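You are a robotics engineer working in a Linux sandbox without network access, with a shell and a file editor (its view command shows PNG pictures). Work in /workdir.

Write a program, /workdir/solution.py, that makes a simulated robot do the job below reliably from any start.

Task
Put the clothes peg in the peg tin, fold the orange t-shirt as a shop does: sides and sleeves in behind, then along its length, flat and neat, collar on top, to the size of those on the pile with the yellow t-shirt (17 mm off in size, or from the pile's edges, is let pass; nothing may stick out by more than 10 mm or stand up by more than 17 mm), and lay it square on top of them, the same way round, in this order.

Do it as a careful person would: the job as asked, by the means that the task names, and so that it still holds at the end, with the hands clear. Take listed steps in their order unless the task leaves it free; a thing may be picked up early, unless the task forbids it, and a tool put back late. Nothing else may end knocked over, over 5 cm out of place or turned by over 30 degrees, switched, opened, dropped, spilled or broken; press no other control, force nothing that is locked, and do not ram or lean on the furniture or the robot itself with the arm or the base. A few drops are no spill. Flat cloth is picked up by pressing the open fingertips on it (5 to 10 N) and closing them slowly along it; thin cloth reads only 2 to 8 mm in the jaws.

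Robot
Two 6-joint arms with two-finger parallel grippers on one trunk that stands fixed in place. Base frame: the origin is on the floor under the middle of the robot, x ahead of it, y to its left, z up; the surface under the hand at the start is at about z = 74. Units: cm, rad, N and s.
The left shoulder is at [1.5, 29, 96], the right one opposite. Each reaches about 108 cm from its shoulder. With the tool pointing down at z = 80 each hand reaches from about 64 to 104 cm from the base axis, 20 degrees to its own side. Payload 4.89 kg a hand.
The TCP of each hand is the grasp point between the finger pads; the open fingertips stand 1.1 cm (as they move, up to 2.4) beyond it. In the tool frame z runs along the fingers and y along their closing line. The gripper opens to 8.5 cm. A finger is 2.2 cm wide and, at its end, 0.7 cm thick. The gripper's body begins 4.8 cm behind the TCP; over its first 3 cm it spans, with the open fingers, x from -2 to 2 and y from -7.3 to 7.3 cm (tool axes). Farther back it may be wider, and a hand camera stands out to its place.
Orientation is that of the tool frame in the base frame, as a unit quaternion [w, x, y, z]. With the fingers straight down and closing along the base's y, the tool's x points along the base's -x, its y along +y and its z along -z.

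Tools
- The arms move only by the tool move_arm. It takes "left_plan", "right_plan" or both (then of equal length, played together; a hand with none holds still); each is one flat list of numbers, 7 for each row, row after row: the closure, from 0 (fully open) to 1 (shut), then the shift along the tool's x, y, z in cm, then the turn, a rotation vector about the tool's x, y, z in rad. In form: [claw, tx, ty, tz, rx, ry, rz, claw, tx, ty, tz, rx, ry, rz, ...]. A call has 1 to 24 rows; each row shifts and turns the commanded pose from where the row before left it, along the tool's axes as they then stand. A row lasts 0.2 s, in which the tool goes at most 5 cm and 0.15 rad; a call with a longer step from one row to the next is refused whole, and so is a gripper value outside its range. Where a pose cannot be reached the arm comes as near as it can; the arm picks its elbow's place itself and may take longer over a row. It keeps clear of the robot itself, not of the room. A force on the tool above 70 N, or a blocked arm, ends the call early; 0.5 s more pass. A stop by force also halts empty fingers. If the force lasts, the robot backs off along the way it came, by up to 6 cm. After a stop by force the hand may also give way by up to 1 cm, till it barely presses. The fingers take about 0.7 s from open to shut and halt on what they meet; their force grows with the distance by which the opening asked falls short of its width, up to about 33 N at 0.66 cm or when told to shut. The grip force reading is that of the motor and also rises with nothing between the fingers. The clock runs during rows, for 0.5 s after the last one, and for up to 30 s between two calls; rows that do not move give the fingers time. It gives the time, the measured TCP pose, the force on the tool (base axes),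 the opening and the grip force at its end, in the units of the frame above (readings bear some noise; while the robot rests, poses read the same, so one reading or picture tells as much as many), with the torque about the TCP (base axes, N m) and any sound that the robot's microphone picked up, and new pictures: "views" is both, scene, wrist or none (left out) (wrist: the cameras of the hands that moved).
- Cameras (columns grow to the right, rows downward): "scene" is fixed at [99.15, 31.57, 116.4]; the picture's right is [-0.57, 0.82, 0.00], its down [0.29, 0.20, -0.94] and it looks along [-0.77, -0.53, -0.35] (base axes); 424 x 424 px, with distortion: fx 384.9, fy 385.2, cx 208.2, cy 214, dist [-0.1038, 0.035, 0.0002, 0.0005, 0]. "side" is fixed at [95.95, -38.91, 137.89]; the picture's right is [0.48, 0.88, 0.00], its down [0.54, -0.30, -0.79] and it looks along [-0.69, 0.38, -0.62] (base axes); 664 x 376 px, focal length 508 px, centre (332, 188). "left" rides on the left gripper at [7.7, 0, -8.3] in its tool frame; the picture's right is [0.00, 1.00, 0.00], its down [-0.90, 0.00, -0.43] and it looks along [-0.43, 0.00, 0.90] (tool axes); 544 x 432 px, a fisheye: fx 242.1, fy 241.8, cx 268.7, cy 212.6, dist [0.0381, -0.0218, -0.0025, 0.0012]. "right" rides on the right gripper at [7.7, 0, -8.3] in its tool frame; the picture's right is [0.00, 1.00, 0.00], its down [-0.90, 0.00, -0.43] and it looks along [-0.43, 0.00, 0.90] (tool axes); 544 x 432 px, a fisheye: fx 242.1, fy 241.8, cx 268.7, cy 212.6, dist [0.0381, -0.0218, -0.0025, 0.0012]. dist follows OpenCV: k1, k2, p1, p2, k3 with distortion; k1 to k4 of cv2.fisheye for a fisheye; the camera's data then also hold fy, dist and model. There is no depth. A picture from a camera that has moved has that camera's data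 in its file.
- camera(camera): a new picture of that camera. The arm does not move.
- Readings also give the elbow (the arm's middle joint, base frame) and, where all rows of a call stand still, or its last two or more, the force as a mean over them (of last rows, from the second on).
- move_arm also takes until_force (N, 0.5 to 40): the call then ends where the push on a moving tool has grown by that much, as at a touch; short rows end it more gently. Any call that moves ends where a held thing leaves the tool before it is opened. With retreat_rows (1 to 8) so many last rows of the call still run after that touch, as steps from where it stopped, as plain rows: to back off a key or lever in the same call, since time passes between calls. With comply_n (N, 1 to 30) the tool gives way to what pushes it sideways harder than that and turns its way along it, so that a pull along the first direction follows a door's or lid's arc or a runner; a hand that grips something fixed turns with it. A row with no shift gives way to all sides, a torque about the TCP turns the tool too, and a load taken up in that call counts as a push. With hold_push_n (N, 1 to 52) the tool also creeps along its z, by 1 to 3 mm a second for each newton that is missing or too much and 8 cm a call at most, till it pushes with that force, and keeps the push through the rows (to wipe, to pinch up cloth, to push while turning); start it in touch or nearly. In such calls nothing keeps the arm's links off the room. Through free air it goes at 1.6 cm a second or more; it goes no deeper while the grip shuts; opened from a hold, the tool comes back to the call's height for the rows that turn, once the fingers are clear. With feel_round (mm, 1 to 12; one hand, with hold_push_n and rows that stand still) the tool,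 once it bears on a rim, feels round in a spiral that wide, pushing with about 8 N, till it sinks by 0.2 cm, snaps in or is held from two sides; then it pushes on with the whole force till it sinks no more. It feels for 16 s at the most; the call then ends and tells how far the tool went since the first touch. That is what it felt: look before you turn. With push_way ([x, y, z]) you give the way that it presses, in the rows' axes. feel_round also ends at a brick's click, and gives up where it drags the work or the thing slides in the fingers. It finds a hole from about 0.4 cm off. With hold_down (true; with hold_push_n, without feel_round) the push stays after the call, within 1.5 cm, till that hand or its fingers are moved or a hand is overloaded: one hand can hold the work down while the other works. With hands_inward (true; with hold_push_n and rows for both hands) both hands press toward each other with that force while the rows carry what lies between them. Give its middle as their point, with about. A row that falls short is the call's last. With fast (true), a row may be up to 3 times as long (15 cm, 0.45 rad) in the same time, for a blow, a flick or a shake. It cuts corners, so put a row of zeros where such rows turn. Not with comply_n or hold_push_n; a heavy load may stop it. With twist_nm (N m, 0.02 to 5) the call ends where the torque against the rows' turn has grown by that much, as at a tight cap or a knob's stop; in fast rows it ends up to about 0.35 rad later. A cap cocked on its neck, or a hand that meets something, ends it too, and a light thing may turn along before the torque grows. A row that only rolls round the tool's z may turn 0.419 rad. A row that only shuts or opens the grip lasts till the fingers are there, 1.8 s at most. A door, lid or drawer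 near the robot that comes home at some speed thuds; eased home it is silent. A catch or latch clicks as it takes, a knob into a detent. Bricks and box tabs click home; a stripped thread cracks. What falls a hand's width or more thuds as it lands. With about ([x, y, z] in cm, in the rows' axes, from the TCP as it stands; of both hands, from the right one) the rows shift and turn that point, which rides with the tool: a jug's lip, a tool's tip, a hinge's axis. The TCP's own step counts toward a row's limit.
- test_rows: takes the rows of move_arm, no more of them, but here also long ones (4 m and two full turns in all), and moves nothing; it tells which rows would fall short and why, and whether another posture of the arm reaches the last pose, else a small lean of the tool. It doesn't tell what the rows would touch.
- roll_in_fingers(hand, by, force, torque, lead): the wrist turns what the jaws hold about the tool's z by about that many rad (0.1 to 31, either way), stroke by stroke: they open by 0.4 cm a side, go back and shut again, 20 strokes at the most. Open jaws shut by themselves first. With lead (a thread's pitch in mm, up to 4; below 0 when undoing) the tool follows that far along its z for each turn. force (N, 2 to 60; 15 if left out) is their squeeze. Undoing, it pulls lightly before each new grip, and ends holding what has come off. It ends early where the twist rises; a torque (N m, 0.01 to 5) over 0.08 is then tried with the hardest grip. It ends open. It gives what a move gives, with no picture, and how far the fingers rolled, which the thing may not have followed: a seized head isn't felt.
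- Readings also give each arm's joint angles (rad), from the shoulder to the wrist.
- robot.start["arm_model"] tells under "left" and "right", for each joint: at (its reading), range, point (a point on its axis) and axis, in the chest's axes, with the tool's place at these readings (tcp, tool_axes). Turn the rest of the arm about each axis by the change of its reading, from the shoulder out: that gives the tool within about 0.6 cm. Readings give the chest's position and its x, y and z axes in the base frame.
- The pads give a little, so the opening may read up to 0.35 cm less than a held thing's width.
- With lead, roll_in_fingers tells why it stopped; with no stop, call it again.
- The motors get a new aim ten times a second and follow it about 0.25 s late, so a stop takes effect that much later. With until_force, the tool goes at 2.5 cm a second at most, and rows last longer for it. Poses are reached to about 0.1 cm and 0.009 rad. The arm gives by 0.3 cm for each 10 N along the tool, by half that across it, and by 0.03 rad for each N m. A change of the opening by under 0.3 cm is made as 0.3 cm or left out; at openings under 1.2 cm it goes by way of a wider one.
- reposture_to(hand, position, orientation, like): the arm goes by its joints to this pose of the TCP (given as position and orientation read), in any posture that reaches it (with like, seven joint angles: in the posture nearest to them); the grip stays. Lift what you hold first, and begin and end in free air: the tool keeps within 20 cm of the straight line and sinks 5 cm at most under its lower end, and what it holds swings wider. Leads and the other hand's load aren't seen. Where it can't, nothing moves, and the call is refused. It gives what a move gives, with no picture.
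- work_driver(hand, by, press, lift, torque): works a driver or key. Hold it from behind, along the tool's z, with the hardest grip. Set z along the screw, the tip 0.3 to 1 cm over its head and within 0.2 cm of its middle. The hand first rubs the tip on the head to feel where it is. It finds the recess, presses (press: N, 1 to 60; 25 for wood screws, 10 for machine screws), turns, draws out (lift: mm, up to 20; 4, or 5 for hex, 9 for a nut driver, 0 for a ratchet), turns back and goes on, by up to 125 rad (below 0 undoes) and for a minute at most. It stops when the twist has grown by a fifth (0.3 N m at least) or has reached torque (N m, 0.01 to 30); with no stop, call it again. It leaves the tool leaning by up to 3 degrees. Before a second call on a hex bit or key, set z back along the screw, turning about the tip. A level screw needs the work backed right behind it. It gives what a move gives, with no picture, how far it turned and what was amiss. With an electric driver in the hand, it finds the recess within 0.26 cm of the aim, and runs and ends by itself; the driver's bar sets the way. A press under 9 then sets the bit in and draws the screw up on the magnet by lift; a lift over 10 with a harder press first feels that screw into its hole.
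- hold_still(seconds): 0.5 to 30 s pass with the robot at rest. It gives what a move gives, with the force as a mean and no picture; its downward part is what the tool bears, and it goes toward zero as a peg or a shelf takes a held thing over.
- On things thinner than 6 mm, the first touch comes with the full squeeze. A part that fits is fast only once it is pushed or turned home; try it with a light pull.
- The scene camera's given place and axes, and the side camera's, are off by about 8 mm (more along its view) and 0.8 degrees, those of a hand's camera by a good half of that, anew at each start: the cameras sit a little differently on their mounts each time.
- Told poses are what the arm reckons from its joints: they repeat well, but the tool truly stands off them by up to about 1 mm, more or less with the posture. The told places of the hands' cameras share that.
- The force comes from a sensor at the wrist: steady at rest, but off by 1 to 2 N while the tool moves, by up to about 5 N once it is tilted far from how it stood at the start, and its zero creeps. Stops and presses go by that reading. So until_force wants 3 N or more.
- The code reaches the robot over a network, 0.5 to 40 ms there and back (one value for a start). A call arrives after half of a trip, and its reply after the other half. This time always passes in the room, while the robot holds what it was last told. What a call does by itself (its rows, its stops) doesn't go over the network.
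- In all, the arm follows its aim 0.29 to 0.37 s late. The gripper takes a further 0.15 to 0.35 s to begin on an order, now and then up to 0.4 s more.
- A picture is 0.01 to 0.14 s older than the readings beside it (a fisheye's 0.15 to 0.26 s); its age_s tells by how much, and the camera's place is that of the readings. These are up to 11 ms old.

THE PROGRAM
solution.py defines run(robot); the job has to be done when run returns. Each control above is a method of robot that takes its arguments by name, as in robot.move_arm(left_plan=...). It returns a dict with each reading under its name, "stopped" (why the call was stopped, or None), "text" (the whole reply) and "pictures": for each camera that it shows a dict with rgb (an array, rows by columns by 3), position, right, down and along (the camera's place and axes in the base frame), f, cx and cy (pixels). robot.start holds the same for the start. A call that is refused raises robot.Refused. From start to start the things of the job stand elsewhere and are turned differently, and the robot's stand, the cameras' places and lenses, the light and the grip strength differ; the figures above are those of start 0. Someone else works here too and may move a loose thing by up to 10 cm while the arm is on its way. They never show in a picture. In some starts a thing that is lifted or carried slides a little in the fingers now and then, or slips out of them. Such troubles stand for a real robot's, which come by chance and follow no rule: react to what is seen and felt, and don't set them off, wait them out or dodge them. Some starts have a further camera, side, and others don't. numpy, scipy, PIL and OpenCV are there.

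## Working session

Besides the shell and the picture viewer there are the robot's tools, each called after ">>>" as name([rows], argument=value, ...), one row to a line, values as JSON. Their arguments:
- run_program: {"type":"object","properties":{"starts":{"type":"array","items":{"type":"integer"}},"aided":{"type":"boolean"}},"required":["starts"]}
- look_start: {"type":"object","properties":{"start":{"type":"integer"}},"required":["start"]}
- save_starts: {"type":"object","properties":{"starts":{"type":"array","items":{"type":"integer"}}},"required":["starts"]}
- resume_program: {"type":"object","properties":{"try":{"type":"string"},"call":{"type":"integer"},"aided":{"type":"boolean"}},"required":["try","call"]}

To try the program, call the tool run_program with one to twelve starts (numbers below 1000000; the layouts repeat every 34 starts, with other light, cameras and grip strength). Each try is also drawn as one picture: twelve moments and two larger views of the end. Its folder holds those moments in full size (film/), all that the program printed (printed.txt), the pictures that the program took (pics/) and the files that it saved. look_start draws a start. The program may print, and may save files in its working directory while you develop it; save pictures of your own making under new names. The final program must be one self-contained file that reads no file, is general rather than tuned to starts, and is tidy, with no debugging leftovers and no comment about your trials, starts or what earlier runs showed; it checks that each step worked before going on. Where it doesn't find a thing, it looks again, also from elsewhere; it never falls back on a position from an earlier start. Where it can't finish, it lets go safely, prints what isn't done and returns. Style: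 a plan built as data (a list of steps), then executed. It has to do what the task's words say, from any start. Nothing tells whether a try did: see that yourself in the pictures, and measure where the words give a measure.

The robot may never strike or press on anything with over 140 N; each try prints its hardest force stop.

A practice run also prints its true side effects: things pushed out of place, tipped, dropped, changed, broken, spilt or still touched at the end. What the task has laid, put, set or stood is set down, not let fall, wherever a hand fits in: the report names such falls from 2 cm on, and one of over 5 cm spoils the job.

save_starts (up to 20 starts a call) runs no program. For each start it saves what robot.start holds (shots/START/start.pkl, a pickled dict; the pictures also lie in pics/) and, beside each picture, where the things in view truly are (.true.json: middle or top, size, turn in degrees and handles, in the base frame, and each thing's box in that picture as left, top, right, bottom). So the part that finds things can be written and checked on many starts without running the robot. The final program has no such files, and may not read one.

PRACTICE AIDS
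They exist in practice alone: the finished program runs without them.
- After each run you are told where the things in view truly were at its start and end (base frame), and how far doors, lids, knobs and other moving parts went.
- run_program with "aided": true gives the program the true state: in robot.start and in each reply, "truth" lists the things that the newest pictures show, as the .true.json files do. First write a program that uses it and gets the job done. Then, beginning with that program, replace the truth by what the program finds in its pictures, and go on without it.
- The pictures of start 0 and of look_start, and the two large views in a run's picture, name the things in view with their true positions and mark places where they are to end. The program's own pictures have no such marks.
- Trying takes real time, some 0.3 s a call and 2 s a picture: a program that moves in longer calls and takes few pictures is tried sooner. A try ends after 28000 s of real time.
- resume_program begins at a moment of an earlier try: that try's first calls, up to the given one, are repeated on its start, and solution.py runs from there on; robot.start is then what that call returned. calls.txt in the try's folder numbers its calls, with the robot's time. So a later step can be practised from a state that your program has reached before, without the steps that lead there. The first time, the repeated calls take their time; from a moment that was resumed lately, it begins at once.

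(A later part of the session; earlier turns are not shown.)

View /workdir/dev/m.jpg

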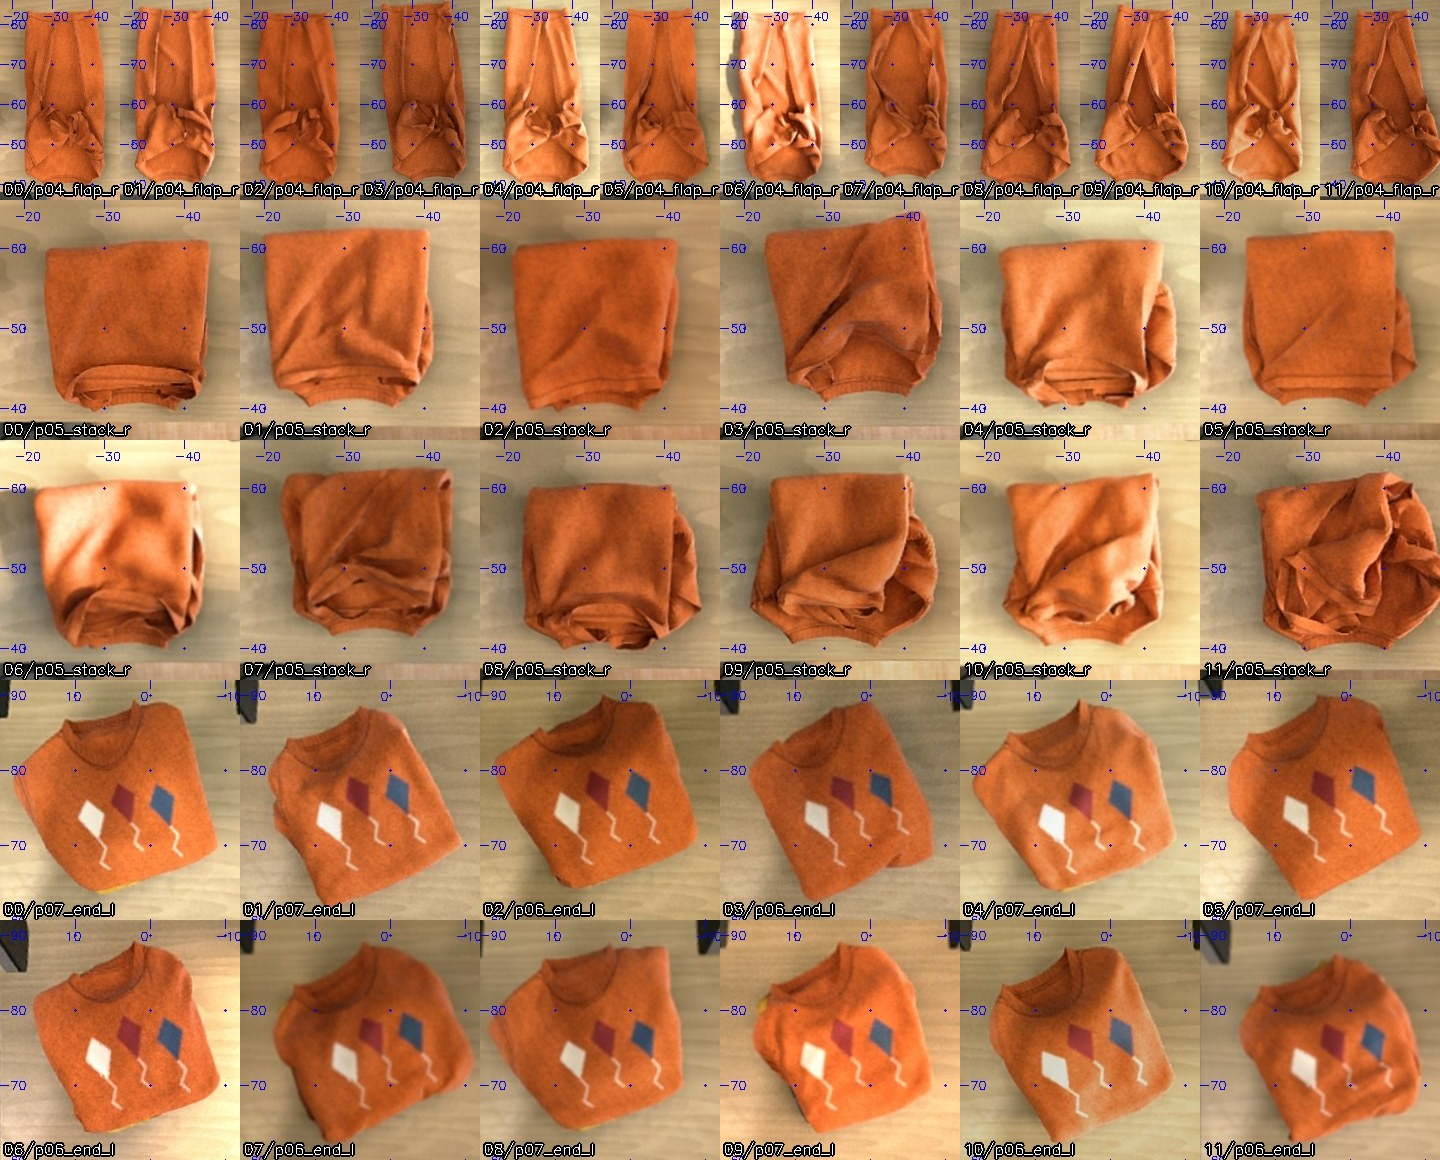

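```bash
cd /workdir; ls dev runs | head -100; cat dev/core.py dev/prim.py
```

```text
dev:
core.py
devlib.py
e1.py
e2.py
e3.py
e4.py
e5.py
e6.py
e7.py
e8.py
endv.py
fake.py
geo.py
lay.py
lg.sh
lib0.py
link.sh
m.jpg
m0.jpg
m12.jpg
m18.jpg
m2.jpg
m2.py
m24.jpg
m3.py
m30.jpg
m6.jpg
mo.py
mont.py
prim.py
pv.py
summ.py
tops.py

runs:
003_start1
004_start0
005_start0
005_start17
005_start2
006_start0
006_start102
006_start136
006_start170
006_start204
006_start238
006_start272
006_start306
006_start34
006_start340
006_start374
006_start68
007_start0
007_start102
007_start136
007_start170
007_start204
007_start238
007_start272
007_start306
007_start34
007_start340
007_start374
007_start68
008_start204
009_start204
010_start204
011_start204
012_start204
013_start204
014_start408
014_start442
014_start476
014_start510
014_start544
014_start578
014_start612
014_start646
014_start680
014_start714
014_start748
014_start782
import cv2
import numpy as np
from scipy import ndimage, optimize
from scipy.spatial.transform import Rotation

# ---------------------------------------------------------------- the robot

HANDS = ("left", "right")
SIDE = {"left": 1, "right": -1}
SHOULDER = {"left": np.array([6.0, 42.0, 96.0]), "right": np.array([6.0, -42.0, 96.0])}
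UPPER_ARM, FOREARM, WRIST_OFFSET, WRIST_LINK, HAND_LENGTH = 42.5, 39.2, 13.4, 10.0, 24.2
FINGER_TIP = 2.4        # how far the nearly shut fingertips stand beyond the TCP
FULL_OPENING = 8.5
ROW_SHIFT, ROW_TURN, ROW_ROLL, ROWS_PER_CALL = 4.8, 0.145, 0.41, 24
UP = np.array([0.0, 0.0, 1.0])


class Trouble(Exception):
    """A step did not work out."""


def unit(v):
    v = np.asarray(v, float)
    return v / (np.linalg.norm(v) + 1e-12)


def heading(degrees):
    return np.array([np.cos(np.radians(degrees)), np.sin(np.radians(degrees))])


def bearing(v):
    return np.degrees(np.arctan2(v[1], v[0]))


def across(v):
    """The level vector turned a quarter to the left."""
    return np.array([-v[1], v[0]])


def wrap(degrees):
    return (degrees + 180.0) % 360.0 - 180.0


def at(xy, z):
    return np.array([xy[0], xy[1], z], float)


def turned(rotvec):
    return cv2.Rodrigues(np.asarray(rotvec, float))[0]


def leaned(axes, degrees, toward):
    """The tool's axes with the fingers swung toward a level direction."""
    return turned(np.radians(degrees) * np.array([toward[1], -toward[0], 0.0])) @ axes


def pointing_down(yaw):
    """Tool axes with the fingers down; at yaw 0 they close along y and the camera is on the robot's side."""
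    return turned(np.radians(yaw) * UP) @ np.diag([-1.0, 1.0, -1.0])


def posture(hand, tip, axes):
    """Spare reach (cm), wrist roll (degrees) and the wrist's points for a fingertip pose."""
    wrist = tip - (HAND_LENGTH + FINGER_TIP) * axes[:, 2]
    d = wrist - SHOULDER[hand]
    pan = np.arctan2(d[1], d[0]) + SIDE[hand] * np.arcsin(min(1.0, WRIST_OFFSET / np.hypot(d[0], d[1])))
    out = np.array([np.cos(pan), np.sin(pan), 0.0])
    normal = np.array([-out[1], out[0], 0.0])
    z = axes[:, 2]
    link = unit([-z[2] * normal[1], z[2] * normal[0], z[0] * normal[1] - z[1] * normal[0]])
    inner = wrist - WRIST_LINK * link
    spare = UPPER_ARM + FOREARM - np.hypot((inner - SHOULDER[hand]) @ out, inner[2] - SHOULDER[hand][2])
    roll = np.degrees(np.arctan2(-link @ axes[:, 1], -link @ axes[:, 0]))
    return spare, roll, (wrist, inner, inner + SIDE[hand] * WRIST_OFFSET * normal)


def within_reach(hand, tip, axes, spare=1.2):
    """The axes leaned outward as little as it takes to reach, and that lean; None if no lean will do."""
    outward = unit((tip - SHOULDER[hand])[:2])
    for lean in range(0, 76, 3):
        tried = leaned(axes, lean, outward)
        if posture(hand, tip, tried)[0] >= spare:
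            return tried, lean
    return None, None


class Arms:
    """Moves the fingertips of one or both hands through points of the base frame."""

    def __init__(self, robot):
        self.robot = robot
        self.reading = robot.start
        self.aim = {h: self.measured(h) for h in HANDS}
        self.opening = {h: self.width(h) if self.width(h) > 1.4 else 0.0 for h in HANDS}

    def measured(self, hand):
        w, x, y, z = self.reading[hand + "_orientation"]
        axes = Rotation.from_quat([x, y, z, w]).as_matrix()
        return np.array(self.reading[hand + "_position"]) + FINGER_TIP * axes[:, 2], axes

    def tip(self, hand):
        return self.aim[hand][0].copy()

    def axes(self, hand):
        return self.aim[hand][1].copy()

    def width(self, hand):
        return self.reading[hand + "_gripper_width"]

    def force(self, hand):
        return np.array(self.reading.get(hand + "_mean force", self.reading[hand + "_force"]))

    def move(self, paths, step=ROW_SHIFT, rest=0, **options):
        """paths: for each hand a list of (tip, axes, opening), played together; None keeps a value.

        Returns whether the whole of it ran."""
        states = {h: [(*self.aim[h], self.opening[h])] for h in paths}
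        for points in zip(*paths.values()):
            legs = {}
            for hand, point in zip(paths, points):
                start = states[hand][-1]
                goal = [old if new is None else new for old, new in zip(start, tuple(point) + (None, None))]
                legs[hand] = (start, goal, Rotation.from_matrix(start[1].T @ goal[1]).as_rotvec())
            count = max(int(np.ceil(max((np.linalg.norm(b[0] - a[0]) + FINGER_TIP * np.linalg.norm(turn[:2])) / step,
                                        np.linalg.norm(turn) / ROW_TURN, 1))) for a, b, turn in legs.values())
            for hand, (a, b, turn) in legs.items():
                for s in np.arange(1, count + 1) / count:
                    states[hand].append((a[0] + s * (b[0] - a[0]), a[1] @ turned(s * turn), a[2] + s * (b[2] - a[2])))
        for hand in paths:
            states[hand] += [states[hand][-1]] * rest
        return self.play(states, **options)

    def play(self, states, **options):
        total = len(next(iter(states.values()))) - 1
        for first in range(0, total, ROWS_PER_CALL):
            plans = {}
            for hand, chain in states.items():
                part = chain[first:first + ROWS_PER_CALL + 1]
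                plans[hand + "_plan"] = [float(v) for a, b in zip(part, part[1:]) for v in self.row(a, b)]
                self.aim[hand], self.opening[hand] = part[-1][:2], part[-1][2]
            self.reading = self.robot.move_arm(**plans, **options)
            if self.reading["stopped"] or "out of reach" in self.reading["text"]:
                self.aim.update({h: self.measured(h) for h in states})
                return False
        return True

    @staticmethod
    def row(a, b):
        shift = (b[0] - FINGER_TIP * b[1][:, 2]) - (a[0] - FINGER_TIP * a[1][:, 2])
        closure = np.clip(1 - b[2] / FULL_OPENING, 0, 1)
        return [closure, *(a[1].T @ shift), *Rotation.from_matrix(a[1].T @ b[1]).as_rotvec()]

    def picture(self, camera):
        return self.robot.camera(camera=camera)["pictures"][camera]

TABLE = 74.0


def pinch_axes(hand, xy, closing, near=None, least_lean=None):
    """Tool axes to pinch at a spot: the fingers close level, as nearly along `closing` as the reach lets them."""
    best = None
    for swerve in (0, 15, -15, 30, -30, 45, -45):
        for flip in (90, -90):
            upright = pointing_down(bearing(closing) + flip + swerve)
            for lean in range(-30, 61, 5):
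                axes = leaned(upright, lean, -upright[:2, 0] * -1)
                if least_lean is not None and axes[:2, 2] @ unit(least_lean) < np.linalg.norm(least_lean):
                    continue
                spare, roll, _ = posture(hand, at(xy, TABLE), axes)
                if spare < 2 or abs(roll) > 160:
                    continue
                cost = abs(lean) + 1.5 * abs(swerve) + 0.1 * abs(roll)
                if near is not None:
                    cost += 0.3 * abs(wrap(bearing(upright[:2, 0]) - bearing(near[:2, 0])))
                if best is None or cost < best[0]:
                    best = (cost, axes)


def pinch(A, S, spots, opening=2.6, push=4.5, thick=0.2, ground=TABLE):
    centre, zero = {}, {}
    for h, (anchor, outward, axes) in spots.items():
        sweep = axes[:2, 1] * np.sign(axes[:2, 1] @ outward)
        slant = np.linalg.norm(axes[:2, 2])
        centre[h] = at(anchor + sweep * opening / 2 + unit(axes[:2, 2]) * min(0.8, 3 * slant), ground + thick + 1.1 * slant), sweep
    A.move({h: [(centre[h][0] + 8 * UP, spots[h][2], opening), (centre[h][0] + 3.5 * UP,)] for h in spots}, rest=1)
    zero = {h: A.force(h)[2] for h in spots}
    A.move({h: [(centre[h][0] - 0.1 * UP,)] for h in spots}, step=0.5, until_force=6)
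    for _ in range(14):
        felt = {h: A.force(h)[2] - zero[h] for h in spots}
        log('   press', {h[0]: (round(float(felt[h]), 1), round(float(A.tip(h)[2]), 2)) for h in felt})
        if all(abs(f - push) < 1.8 for f in felt.values()):
            break
        A.move({h: [(A.tip(h) + UP * (-0.25 if felt[h] < 1 else min((felt[h] - push) / 28, 0.5)),)] for h in spots}, rest=1)
    rise = 0.02 * opening + 0.006 * opening ** 2
    widths = [*np.linspace(opening, 1.3, max(2, round(opening / 0.8)))[1:], 0.0]
    A.move({h: [(A.tip(h) + (1 - w / opening) * at(-centre[h][1] * (opening - 0.3) / 2, rise), None, w) for w in widths] for h in spots}, rest=3)
    S.show('pinched', A)


def let_go(A, brush, opening=2.6):
    A.move({h: [(None, None, opening)] for h in brush})
    ends = {h: A.tip(h) + b for h, b in brush.items()}
    A.move({h: [(e, reach(h, e, A.axes(h))), (e + 7 * UP, reach(h, e + 7 * UP, A.axes(h)))] for h, e in ends.items()}, step=3)


def reach(h, tip, R):
    r = within_reach(h, np.asarray(tip, float), R, 2.0)[0]
    if r is None: log('UNREACH', h, tip); return R
    return r
def W(h, xy, z, R, o=None): return (at(xy, z), reach(h, at(xy, z), R), o)
def upright(R): return pointing_down(bearing(R[:2, 1]) - 90)
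def chain(*ws): return {h: [w[h] for w in ws] for h in ws[0]}
def look(A, S, tag, xy=(62, -32), z=108):
    p = {'right': [(at(xy, z), leaned(pointing_down(0), -10, [1, 0]), 8.5)]}
    if A.tip('left')[1] < 7: p['left'] = [W('left', (52, 8), 100, pointing_down(-20), 2.5)]
    A.move(p, rest=1)
    S.tag = tag; A.picture('right'); S.show('look ' + tag)
def T(S):
    t = S.truth['orange t-shirt']; return np.array(t['own_corners'])[:, :2], np.array(t['neck'])[:2]
def toplook(A,S,tag,c,z=104):
    A.move({'left':[W('left',c+[-2,0],z,leaned(pointing_down(0),-10,[1,0]),8.5)],'right':[W('right',(55,-35),100,pointing_down(0))]},rest=1);S.tag=tag;A.picture('left');A.picture('side');S.show(tag);log(S.truth['orange t-shirt'])
def tauten(A,S,most,pull=1.2):
    d=unit(A.tip('left')-A.tip('right'));f=lambda:(A.force('right')-A.force('left'))@d/2
    A.move({h:[(None,)] for h in HANDS},rest=1);f0=f();out=[]
    for _ in range(int(most/.5)):
        A.move({h:[(A.tip(h)+SIDE[h]*d*.25,)] for h in HANDS},rest=2);out.append(round(float(f()-f0),1))
        if out[-1]>pull: break
    half=np.linalg.norm(A.tip('left')-A.tip('right'))/2;log('   taut',round(half,2),out);return half
def pair(A,mid,dirn,half,z,Rs,tilt=0,toward=(1,0)):
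    return {h:W(h,np.asarray(mid)+SIDE[h]*half*np.asarray(dirn),z,leaned(Rs[h],tilt,toward)) for h in HANDS}
```

```bash
cd /workdir; cat dev/e8.py dev/devlib.py dev/geo.py
```

```text
def peg(A,S):
    t=S.truth['clothes peg'];p=np.array(t['centre'][:2]);y=(t['yaw']+90)%180-90;R=pointing_down(y);q=np.array(S.truth['peg tin']['centre'][:2])
    A.move({'left':[(at(p,90),R,4.),(at(p,79),),(at(p,74.3),)],'right':[(at((58,-40),100),pointing_down(-30),4.3),(None,),(None,)]})
    A.move({'left':[(None,None,0.)]});S.show('peg',A)
    A.move({'left':[(at(p,82),),(at(q,82),pointing_down(0)),(at(q,76),),(at(q,74.85),)]},rest=1)
    A.move({'left':[(None,None,3.5)]});A.move({'left':[(at(q,84),),(at(q,100),pointing_down(-45))]})
def spread(A,S,V):
    t=S.truth['orange t-shirt'];oc=np.array(t['own_corners'])[:,:2];ang=bearing(oc[2]-oc[0])+26
    g=oc[2]+across(heading(ang))*.5;R=pointing_down(ang-30);d=-R[:2,1]
    pinch(A,S,{'right':(g-d*2.1,d,R)},4.2)
    R=pointing_down(-90);x=52
    A.move({'right':[(at(g,98),),W('right',(x,-14),124,R)]},rest=3)
    A.move({'right':[W('right',(x,-14),117,R),W('right',(x,-57),77.5,R)],'left':[W('left',(54,8),100,pointing_down(-45)),W('left',(x+3,-8),104,leaned(R,-10,[0,-1]),8.5)]},rest=1)
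    S.tag='line';A.picture('left');S.show('line',A)
    oc,n=T(S);d=np.array([1.,0])
    pinch(A,S,{'left':(oc[3]+[0,-1]-d*2.1,d,R)},4.2)
    Rs={h:R for h in HANDS};Y=(0,1);x0=V['x0']
    A.move(chain({'left':W('left',oc[3],96,R),'right':W('right',(x,-48),96,R)},pair(A,(x0+4,-32),Y,19.5,112,Rs),pair(A,(x0,-32),Y,19.5,112,Rs)))
    half=tauten(A,S,5)-.15
    first=[pair(A,(x0,-32),Y,half,104,Rs),pair(A,(46,-32),Y,half,100,Rs)] if x0<35 else [pair(A,(x0+8,-32),Y,half,106,Rs)]
    A.move(chain(*first,pair(A,(71.5,-32),Y,half,75.5,Rs)))
    let_go(A,{h:np.zeros(3) for h in HANDS},4.2);look(A,S,'cufflay')
def hemlay(A,S,V):
    oc,n=T(S);a,b=(oc[0],oc[1]) if oc[0][1]>oc[1][1] else (oc[1],oc[0])
    v=unit(a-b);u=-across(v);c={'left':a,'right':b};sp={};Rs={}
    for h in HANDS:
        Rs[h]=pointing_down(bearing(u)-90*SIDE[h]);sp[h]=(c[h]+u*2.2-SIDE[h]*v*1.4,-u,Rs[h])
    pinch(A,S,sp,3.2)
    half=np.linalg.norm((A.tip('left')-A.tip('right'))[:2])/2;m=(A.tip('left')+A.tip('right'))[:2]/2;Y=(0,1)
    R2={h:pointing_down(-90*SIDE[h]) for h in HANDS}
    A.move(chain(pair(A,m+u*4,v,half,82,Rs),pair(A,(52,-32),Y,half,105,R2),pair(A,(42,-32),Y,half,119.5,R2),pair(A,(37,-32),Y,half,119.5,R2)))
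    half=tauten(A,S,6)-.15
    A.move(chain(pair(A,(44,-32),Y,half,113,R2),pair(A,(75,-32),Y,half,80,R2),pair(A,(80.5,-32),Y,half,74.7,R2)),rest=1);S.show('down',A)
    let_go(A,{h:np.array([3.,0,0]) for h in HANDS});look(A,S,'hemlay')
def flaps(A,S,V):
    h='right'
    def fold(p,side,out,along,w=2.8):
        a=n+u*-42.6+side*v*V['hh'];e=unit(n+u*-14+side*v*9.0-a)
        foot=a+e*((p-a)@e);d=np.linalg.norm(p-foot);q=2*foot-p+side*v*.3+u*along
        R=pinch_axes(h,p,out,A.axes(h));pinch(A,S,{h:(p,out,R)},w)
        R0=upright(R);R1=pointing_down(2*bearing(e)-bearing(R0[:2,1])+90)
        pts=[W(h,(p+q)/2+(p-q)/2*np.cos(a),74.6+.7*d*np.sin(a),R0 if k<2 else R1) for k,a in enumerate(np.radians([35,65,95,125,155]))]
        pts.append(W(h,q,75.0,R1))
        A.move({h:pts},step=3,rest=1);let_go(A,{h:at(-side*v*2.5,0)})
    for side in(1,-1):
        oc,n=T(S);hem=(oc[0]+oc[1])/2
        if side==1: u=unit(n-hem);v=across(u)
        corner=max(oc[:2],key=lambda c:(c-n)@v*side)
        fold(corner+u*1.6-side*v*2.0,side,side*v,-.2)
        oc,_=T(S);cuff=max(oc[2:],key=lambda c:(c-n)@v*side)
        cd=unit(-u*7.8-side*v*3);co=unit(side*v*7.8-u*3)
        fold(cuff+cd*3.2-co*2.0,side,co,.6)
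    look(A,S,'flap')
    return n,u,v
def hemfold(A,S,V,n,u,v):
    oc,n=T(S);s=np.mean([(c-n)@u for c in oc[:2]]);vl=v*np.sign(v[1]);b=V['b2'];half=V['hh']-2.2;sp={}
    lean=12 if half>6 else 20
    for h in HANDS:
        p=n+u*(s+b)+SIDE[h]*vl*half;sp[h]=(p,-u,pinch_axes(h,p,u,None,-SIDE[h]*vl*np.sin(np.radians(lean-1))))
    pinch(A,S,sp,b+1.2,thick=.3)
    m=np.mean([A.tip(h)[:2] for h in HANDS],0);off={h:A.tip(h)[:2]-m+SIDE[h]*vl*.2 for h in HANDS}
    q=n+u*(V['ht']-b);d=np.linalg.norm(q-m)/2;Rs={h:leaned(upright(sp[h][2]),lean,-SIDE[h]*vl) for h in HANDS}
    P=lambda c,z:{h:W(h,c+off[h],z,Rs[h]) for h in HANDS}
    A.move(chain(*[P((m+q)/2+(m-q)/2*np.cos(a),75.5+.6*d*np.sin(a)) for a in np.radians([30,60,90,120,150])],P(q,75.8)),step=3.5,rest=1);S.show('hemfold',A)
    let_go(A,{h:at(u*2.5,0) for h in HANDS});look(A,S,'stack',(56,-32),100)
    return n+u*((s+V['ht'])/2+.9)
def transfer(A,S,V,f,u,v):
    t=S.truth['folded yellow t-shirt'];g=heading(t['yaw']+90);c=np.array(t['centre'][:2])-g*.3;vl=v*np.sign(v[1]);b=V['b3'];sp={}
    for h in HANDS:
        p=f+u*b+SIDE[h]*vl*6.5;sp[h]=(p,-u,pinch_axes(h,p,u,None,-SIDE[h]*vl*.17))
    pinch(A,S,sp,b+1.5,thick=.4)
    half=np.linalg.norm((A.tip('left')-A.tip('right'))[:2])/2+.15
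    def P(m,d,z):
        return {h:W(h,m+SIDE[h]*across(d)*half,z,leaned(turned(UP*np.radians(wrap(bearing(d)-bearing(-u))))@upright(sp[h][2]),12,-SIDE[h]*across(d))) for h in HANDS}
    down=[P(c+g*9,g,97),P(c-g*(8-b),g,82),P(c-g*(11.2-b),g,79.3)]
    if V['drag']:
        A.move(chain(P(f-u*3+vl*2,-u,81),P(f-u*8+vl*14,unit(g-u),90),P(c+g*2-across(g)*6,g,96)),step=4.5);S.show('drag',A)
        A.move(chain(P(c+g*12,g,100),*down),step=4,rest=1)
    else:
        A.move(chain(P(f+u*5,-u,81),P(f+u*14,-u,92),P(f+u*17,-u,96)),step=3);S.show('up',A)
        A.move(chain(P(f+u*15,-u,101)),step=4.5);S.show('free',A)
        A.move(chain(P(c+g*12,g,101.5)),step=4);S.tag='carry';A.picture('scene');S.show('over',A)
        A.move(chain(*down),step=3,rest=1)
    S.show('laid',A)
    let_go(A,{h:at(-g*3.5,.3) for h in HANDS},2.6);toplook(A,S,'end',c)
VAR=[dict(hh=hh,drag=dr,b2=[2.,1.3][k],ht=[-1.5,-2.5][k],b3=[2.5,3.5][k],x0=[38,33][(k+dr)%2]) for hh in(9,7.7,6.5) for dr in(0,1) for k in(0,1)]
def run(robot):
    k=variant('e8');V=VAR[k];log('variant',k,V,time.time());print('variant',k)
    S=Spy(robot);A=Arms(S)
    peg(A,S);spread(A,S,V);hemlay(A,S,V);n,u,v=flaps(A,S,V);f=hemfold(A,S,V,n,u,v);transfer(A,S,V,f,u,v);log(time.time())
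import os, pickle, time
LOG=open('log.txt','a',buffering=1)
def log(*a): print(*a,file=LOG)
def variant(tag):
    os.makedirs('/tmp/var',exist_ok=True)
    for i in range(99):
        try: os.mkdir(f'/tmp/var/{tag}{i}'); return i
        except FileExistsError: pass
def r1(x): return np.round(np.asarray(x,float),2).tolist()
class Spy:
    def __init__(s,r): s.r=r; s.start=r.start; s.Refused=r.Refused; s.n=0; s.last=r.start; s.truth={}; s.note(r.start); s.k=0; s.tag=''
    def note(s,r):
        for t in r.get('truth') or []:
            if 'centre' in t: s.truth[t['name']]=t
        if 'left_position' in r: s.last=r
    def __getattr__(s,name):
        def f(**kw):
            r=getattr(s.r,name)(**kw); s.note(r)
            if name!='test_rows': s.n+=1
            for l in r['text'].split('\n'):
                if not l.startswith(('clock','left_','right_','chest','left joints','right joints','pictures')) and name!='camera': log('TXT',s.n,l[:260])
            if name=='camera':
                p=dict(r['pictures'][kw['camera']]); s.k+=1; f=f"p{s.k:02d}_{s.tag}_{kw['camera'][0]}"
                p['truth']=dict(s.truth); p['reading']={k:v for k,v in s.last.items() if k not in('pictures','text','truth','arm_model')}
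                pickle.dump(p,open(f+'.pkl','wb'))
            return r
        return f
    def show(s,tag,arms=None):
        r=s.last;t=s.truth.get('orange t-shirt')
        log(f'[{s.n}]',tag,'t',r['clock'],*[f"| {h[0]} {r[h+'_position']} F{r[h+'_force']} w{r[h+'_gripper_width']} g{r[h+'_grasp_force']}"+(f" e{r1(arms.measured(h)[0]-arms.tip(h))}" if arms else '') for h in HANDS])
        if t: log('      ',t['own_corners'],'neck',t['neck'],'top',t['top_z'],'open',t['lies_open'])
import numpy as np, cv2, json, glob, pickle
def project(cam,P):
    P=np.asarray(P,float)-np.asarray(cam['position'])
    x=P@np.asarray(cam['right']);y=P@np.asarray(cam['down']);z=P@np.asarray(cam['along'])
    fx=cam['f'];fy=cam.get('fy',fx)
    if cam.get('model')=='fisheye':
        r=np.hypot(x,y)+1e-9;t=np.arctan2(r,z);k=cam['dist'];t2=t*t
        d=t*(1+t2*(k[0]+t2*(k[1]+t2*(k[2]+t2*k[3]))))
        u,v=x/r*d,y/r*d
    else:
        u,v=x/z,y/z
        if 'dist' in cam:
            k1,k2,p1,p2,k3=cam['dist'];r2=u*u+v*v;g=1+r2*(k1+r2*(k2+r2*k3))
            u,v=u*g+2*p1*u*v+p2*(r2+2*u*u),v*g+p1*(r2+2*v*v)+2*p2*u*v
    return np.stack([cam['cx']+fx*u,cam['cy']+fy*v],-1)
def ortho(cam,x0,x1,y0,y1,z,s=10):
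    # top view: up = +x, left = +y
    xs=x1-(np.arange(round((x1-x0)*s))+.5)/s; ys=y1-(np.arange(round((y1-y0)*s))+.5)/s
    X,Y=np.meshgrid(xs,ys,indexing='ij')
    uv=project(cam,np.stack([X,Y,X*0+z],-1)).astype(np.float32)
    return cv2.remap(cam['rgb'],uv[...,0],uv[...,1],cv2.INTER_CUBIC)
def truth(s):
    T={}
    for f in glob.glob(f'/workdir/shots/{s}/pics/*.true.json'):
        for t in json.load(open(f))['things']:
            if 'centre' in t: T[t['name']]=t
    return T
def start(s): return pickle.load(open(f'/workdir/shots/{s}/start.pkl','rb'))
def load(f):
    c=json.load(open(f.replace('.png','.json')));c['rgb']=cv2.imread(f)[:,:,::-1].copy();return c
def grid(im,x0,x1,y0,y1,s,d=5):
    im=im[:,:,::-1].copy()
    for x in range(int(np.ceil(x0/d)*d),int(x1),d):
        r=int((x1-x)*s);cv2.line(im,(0,r),(8,r),(255,0,0));cv2.putText(im,str(x),(10,r+4),0,.4,(255,0,0))
        for y in range(int(np.ceil(y0/d)*d),int(y1),d): cv2.circle(im,(int((y1-y)*s),r),1,(255,0,0),-1)
    for y in range(int(np.ceil(y0/d)*d),int(y1),d):
        c=int((y1-y)*s);cv2.line(im,(c,0),(c,8),(255,0,0));cv2.putText(im,str(y),(c-10,20),0,.4,(255,0,0))
    return im
def og(cam,x0,x1,y0,y1,z,s): return grid(ortho(cam,x0,x1,y0,y1,z,s),x0,x1,y0,y1,s)
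```

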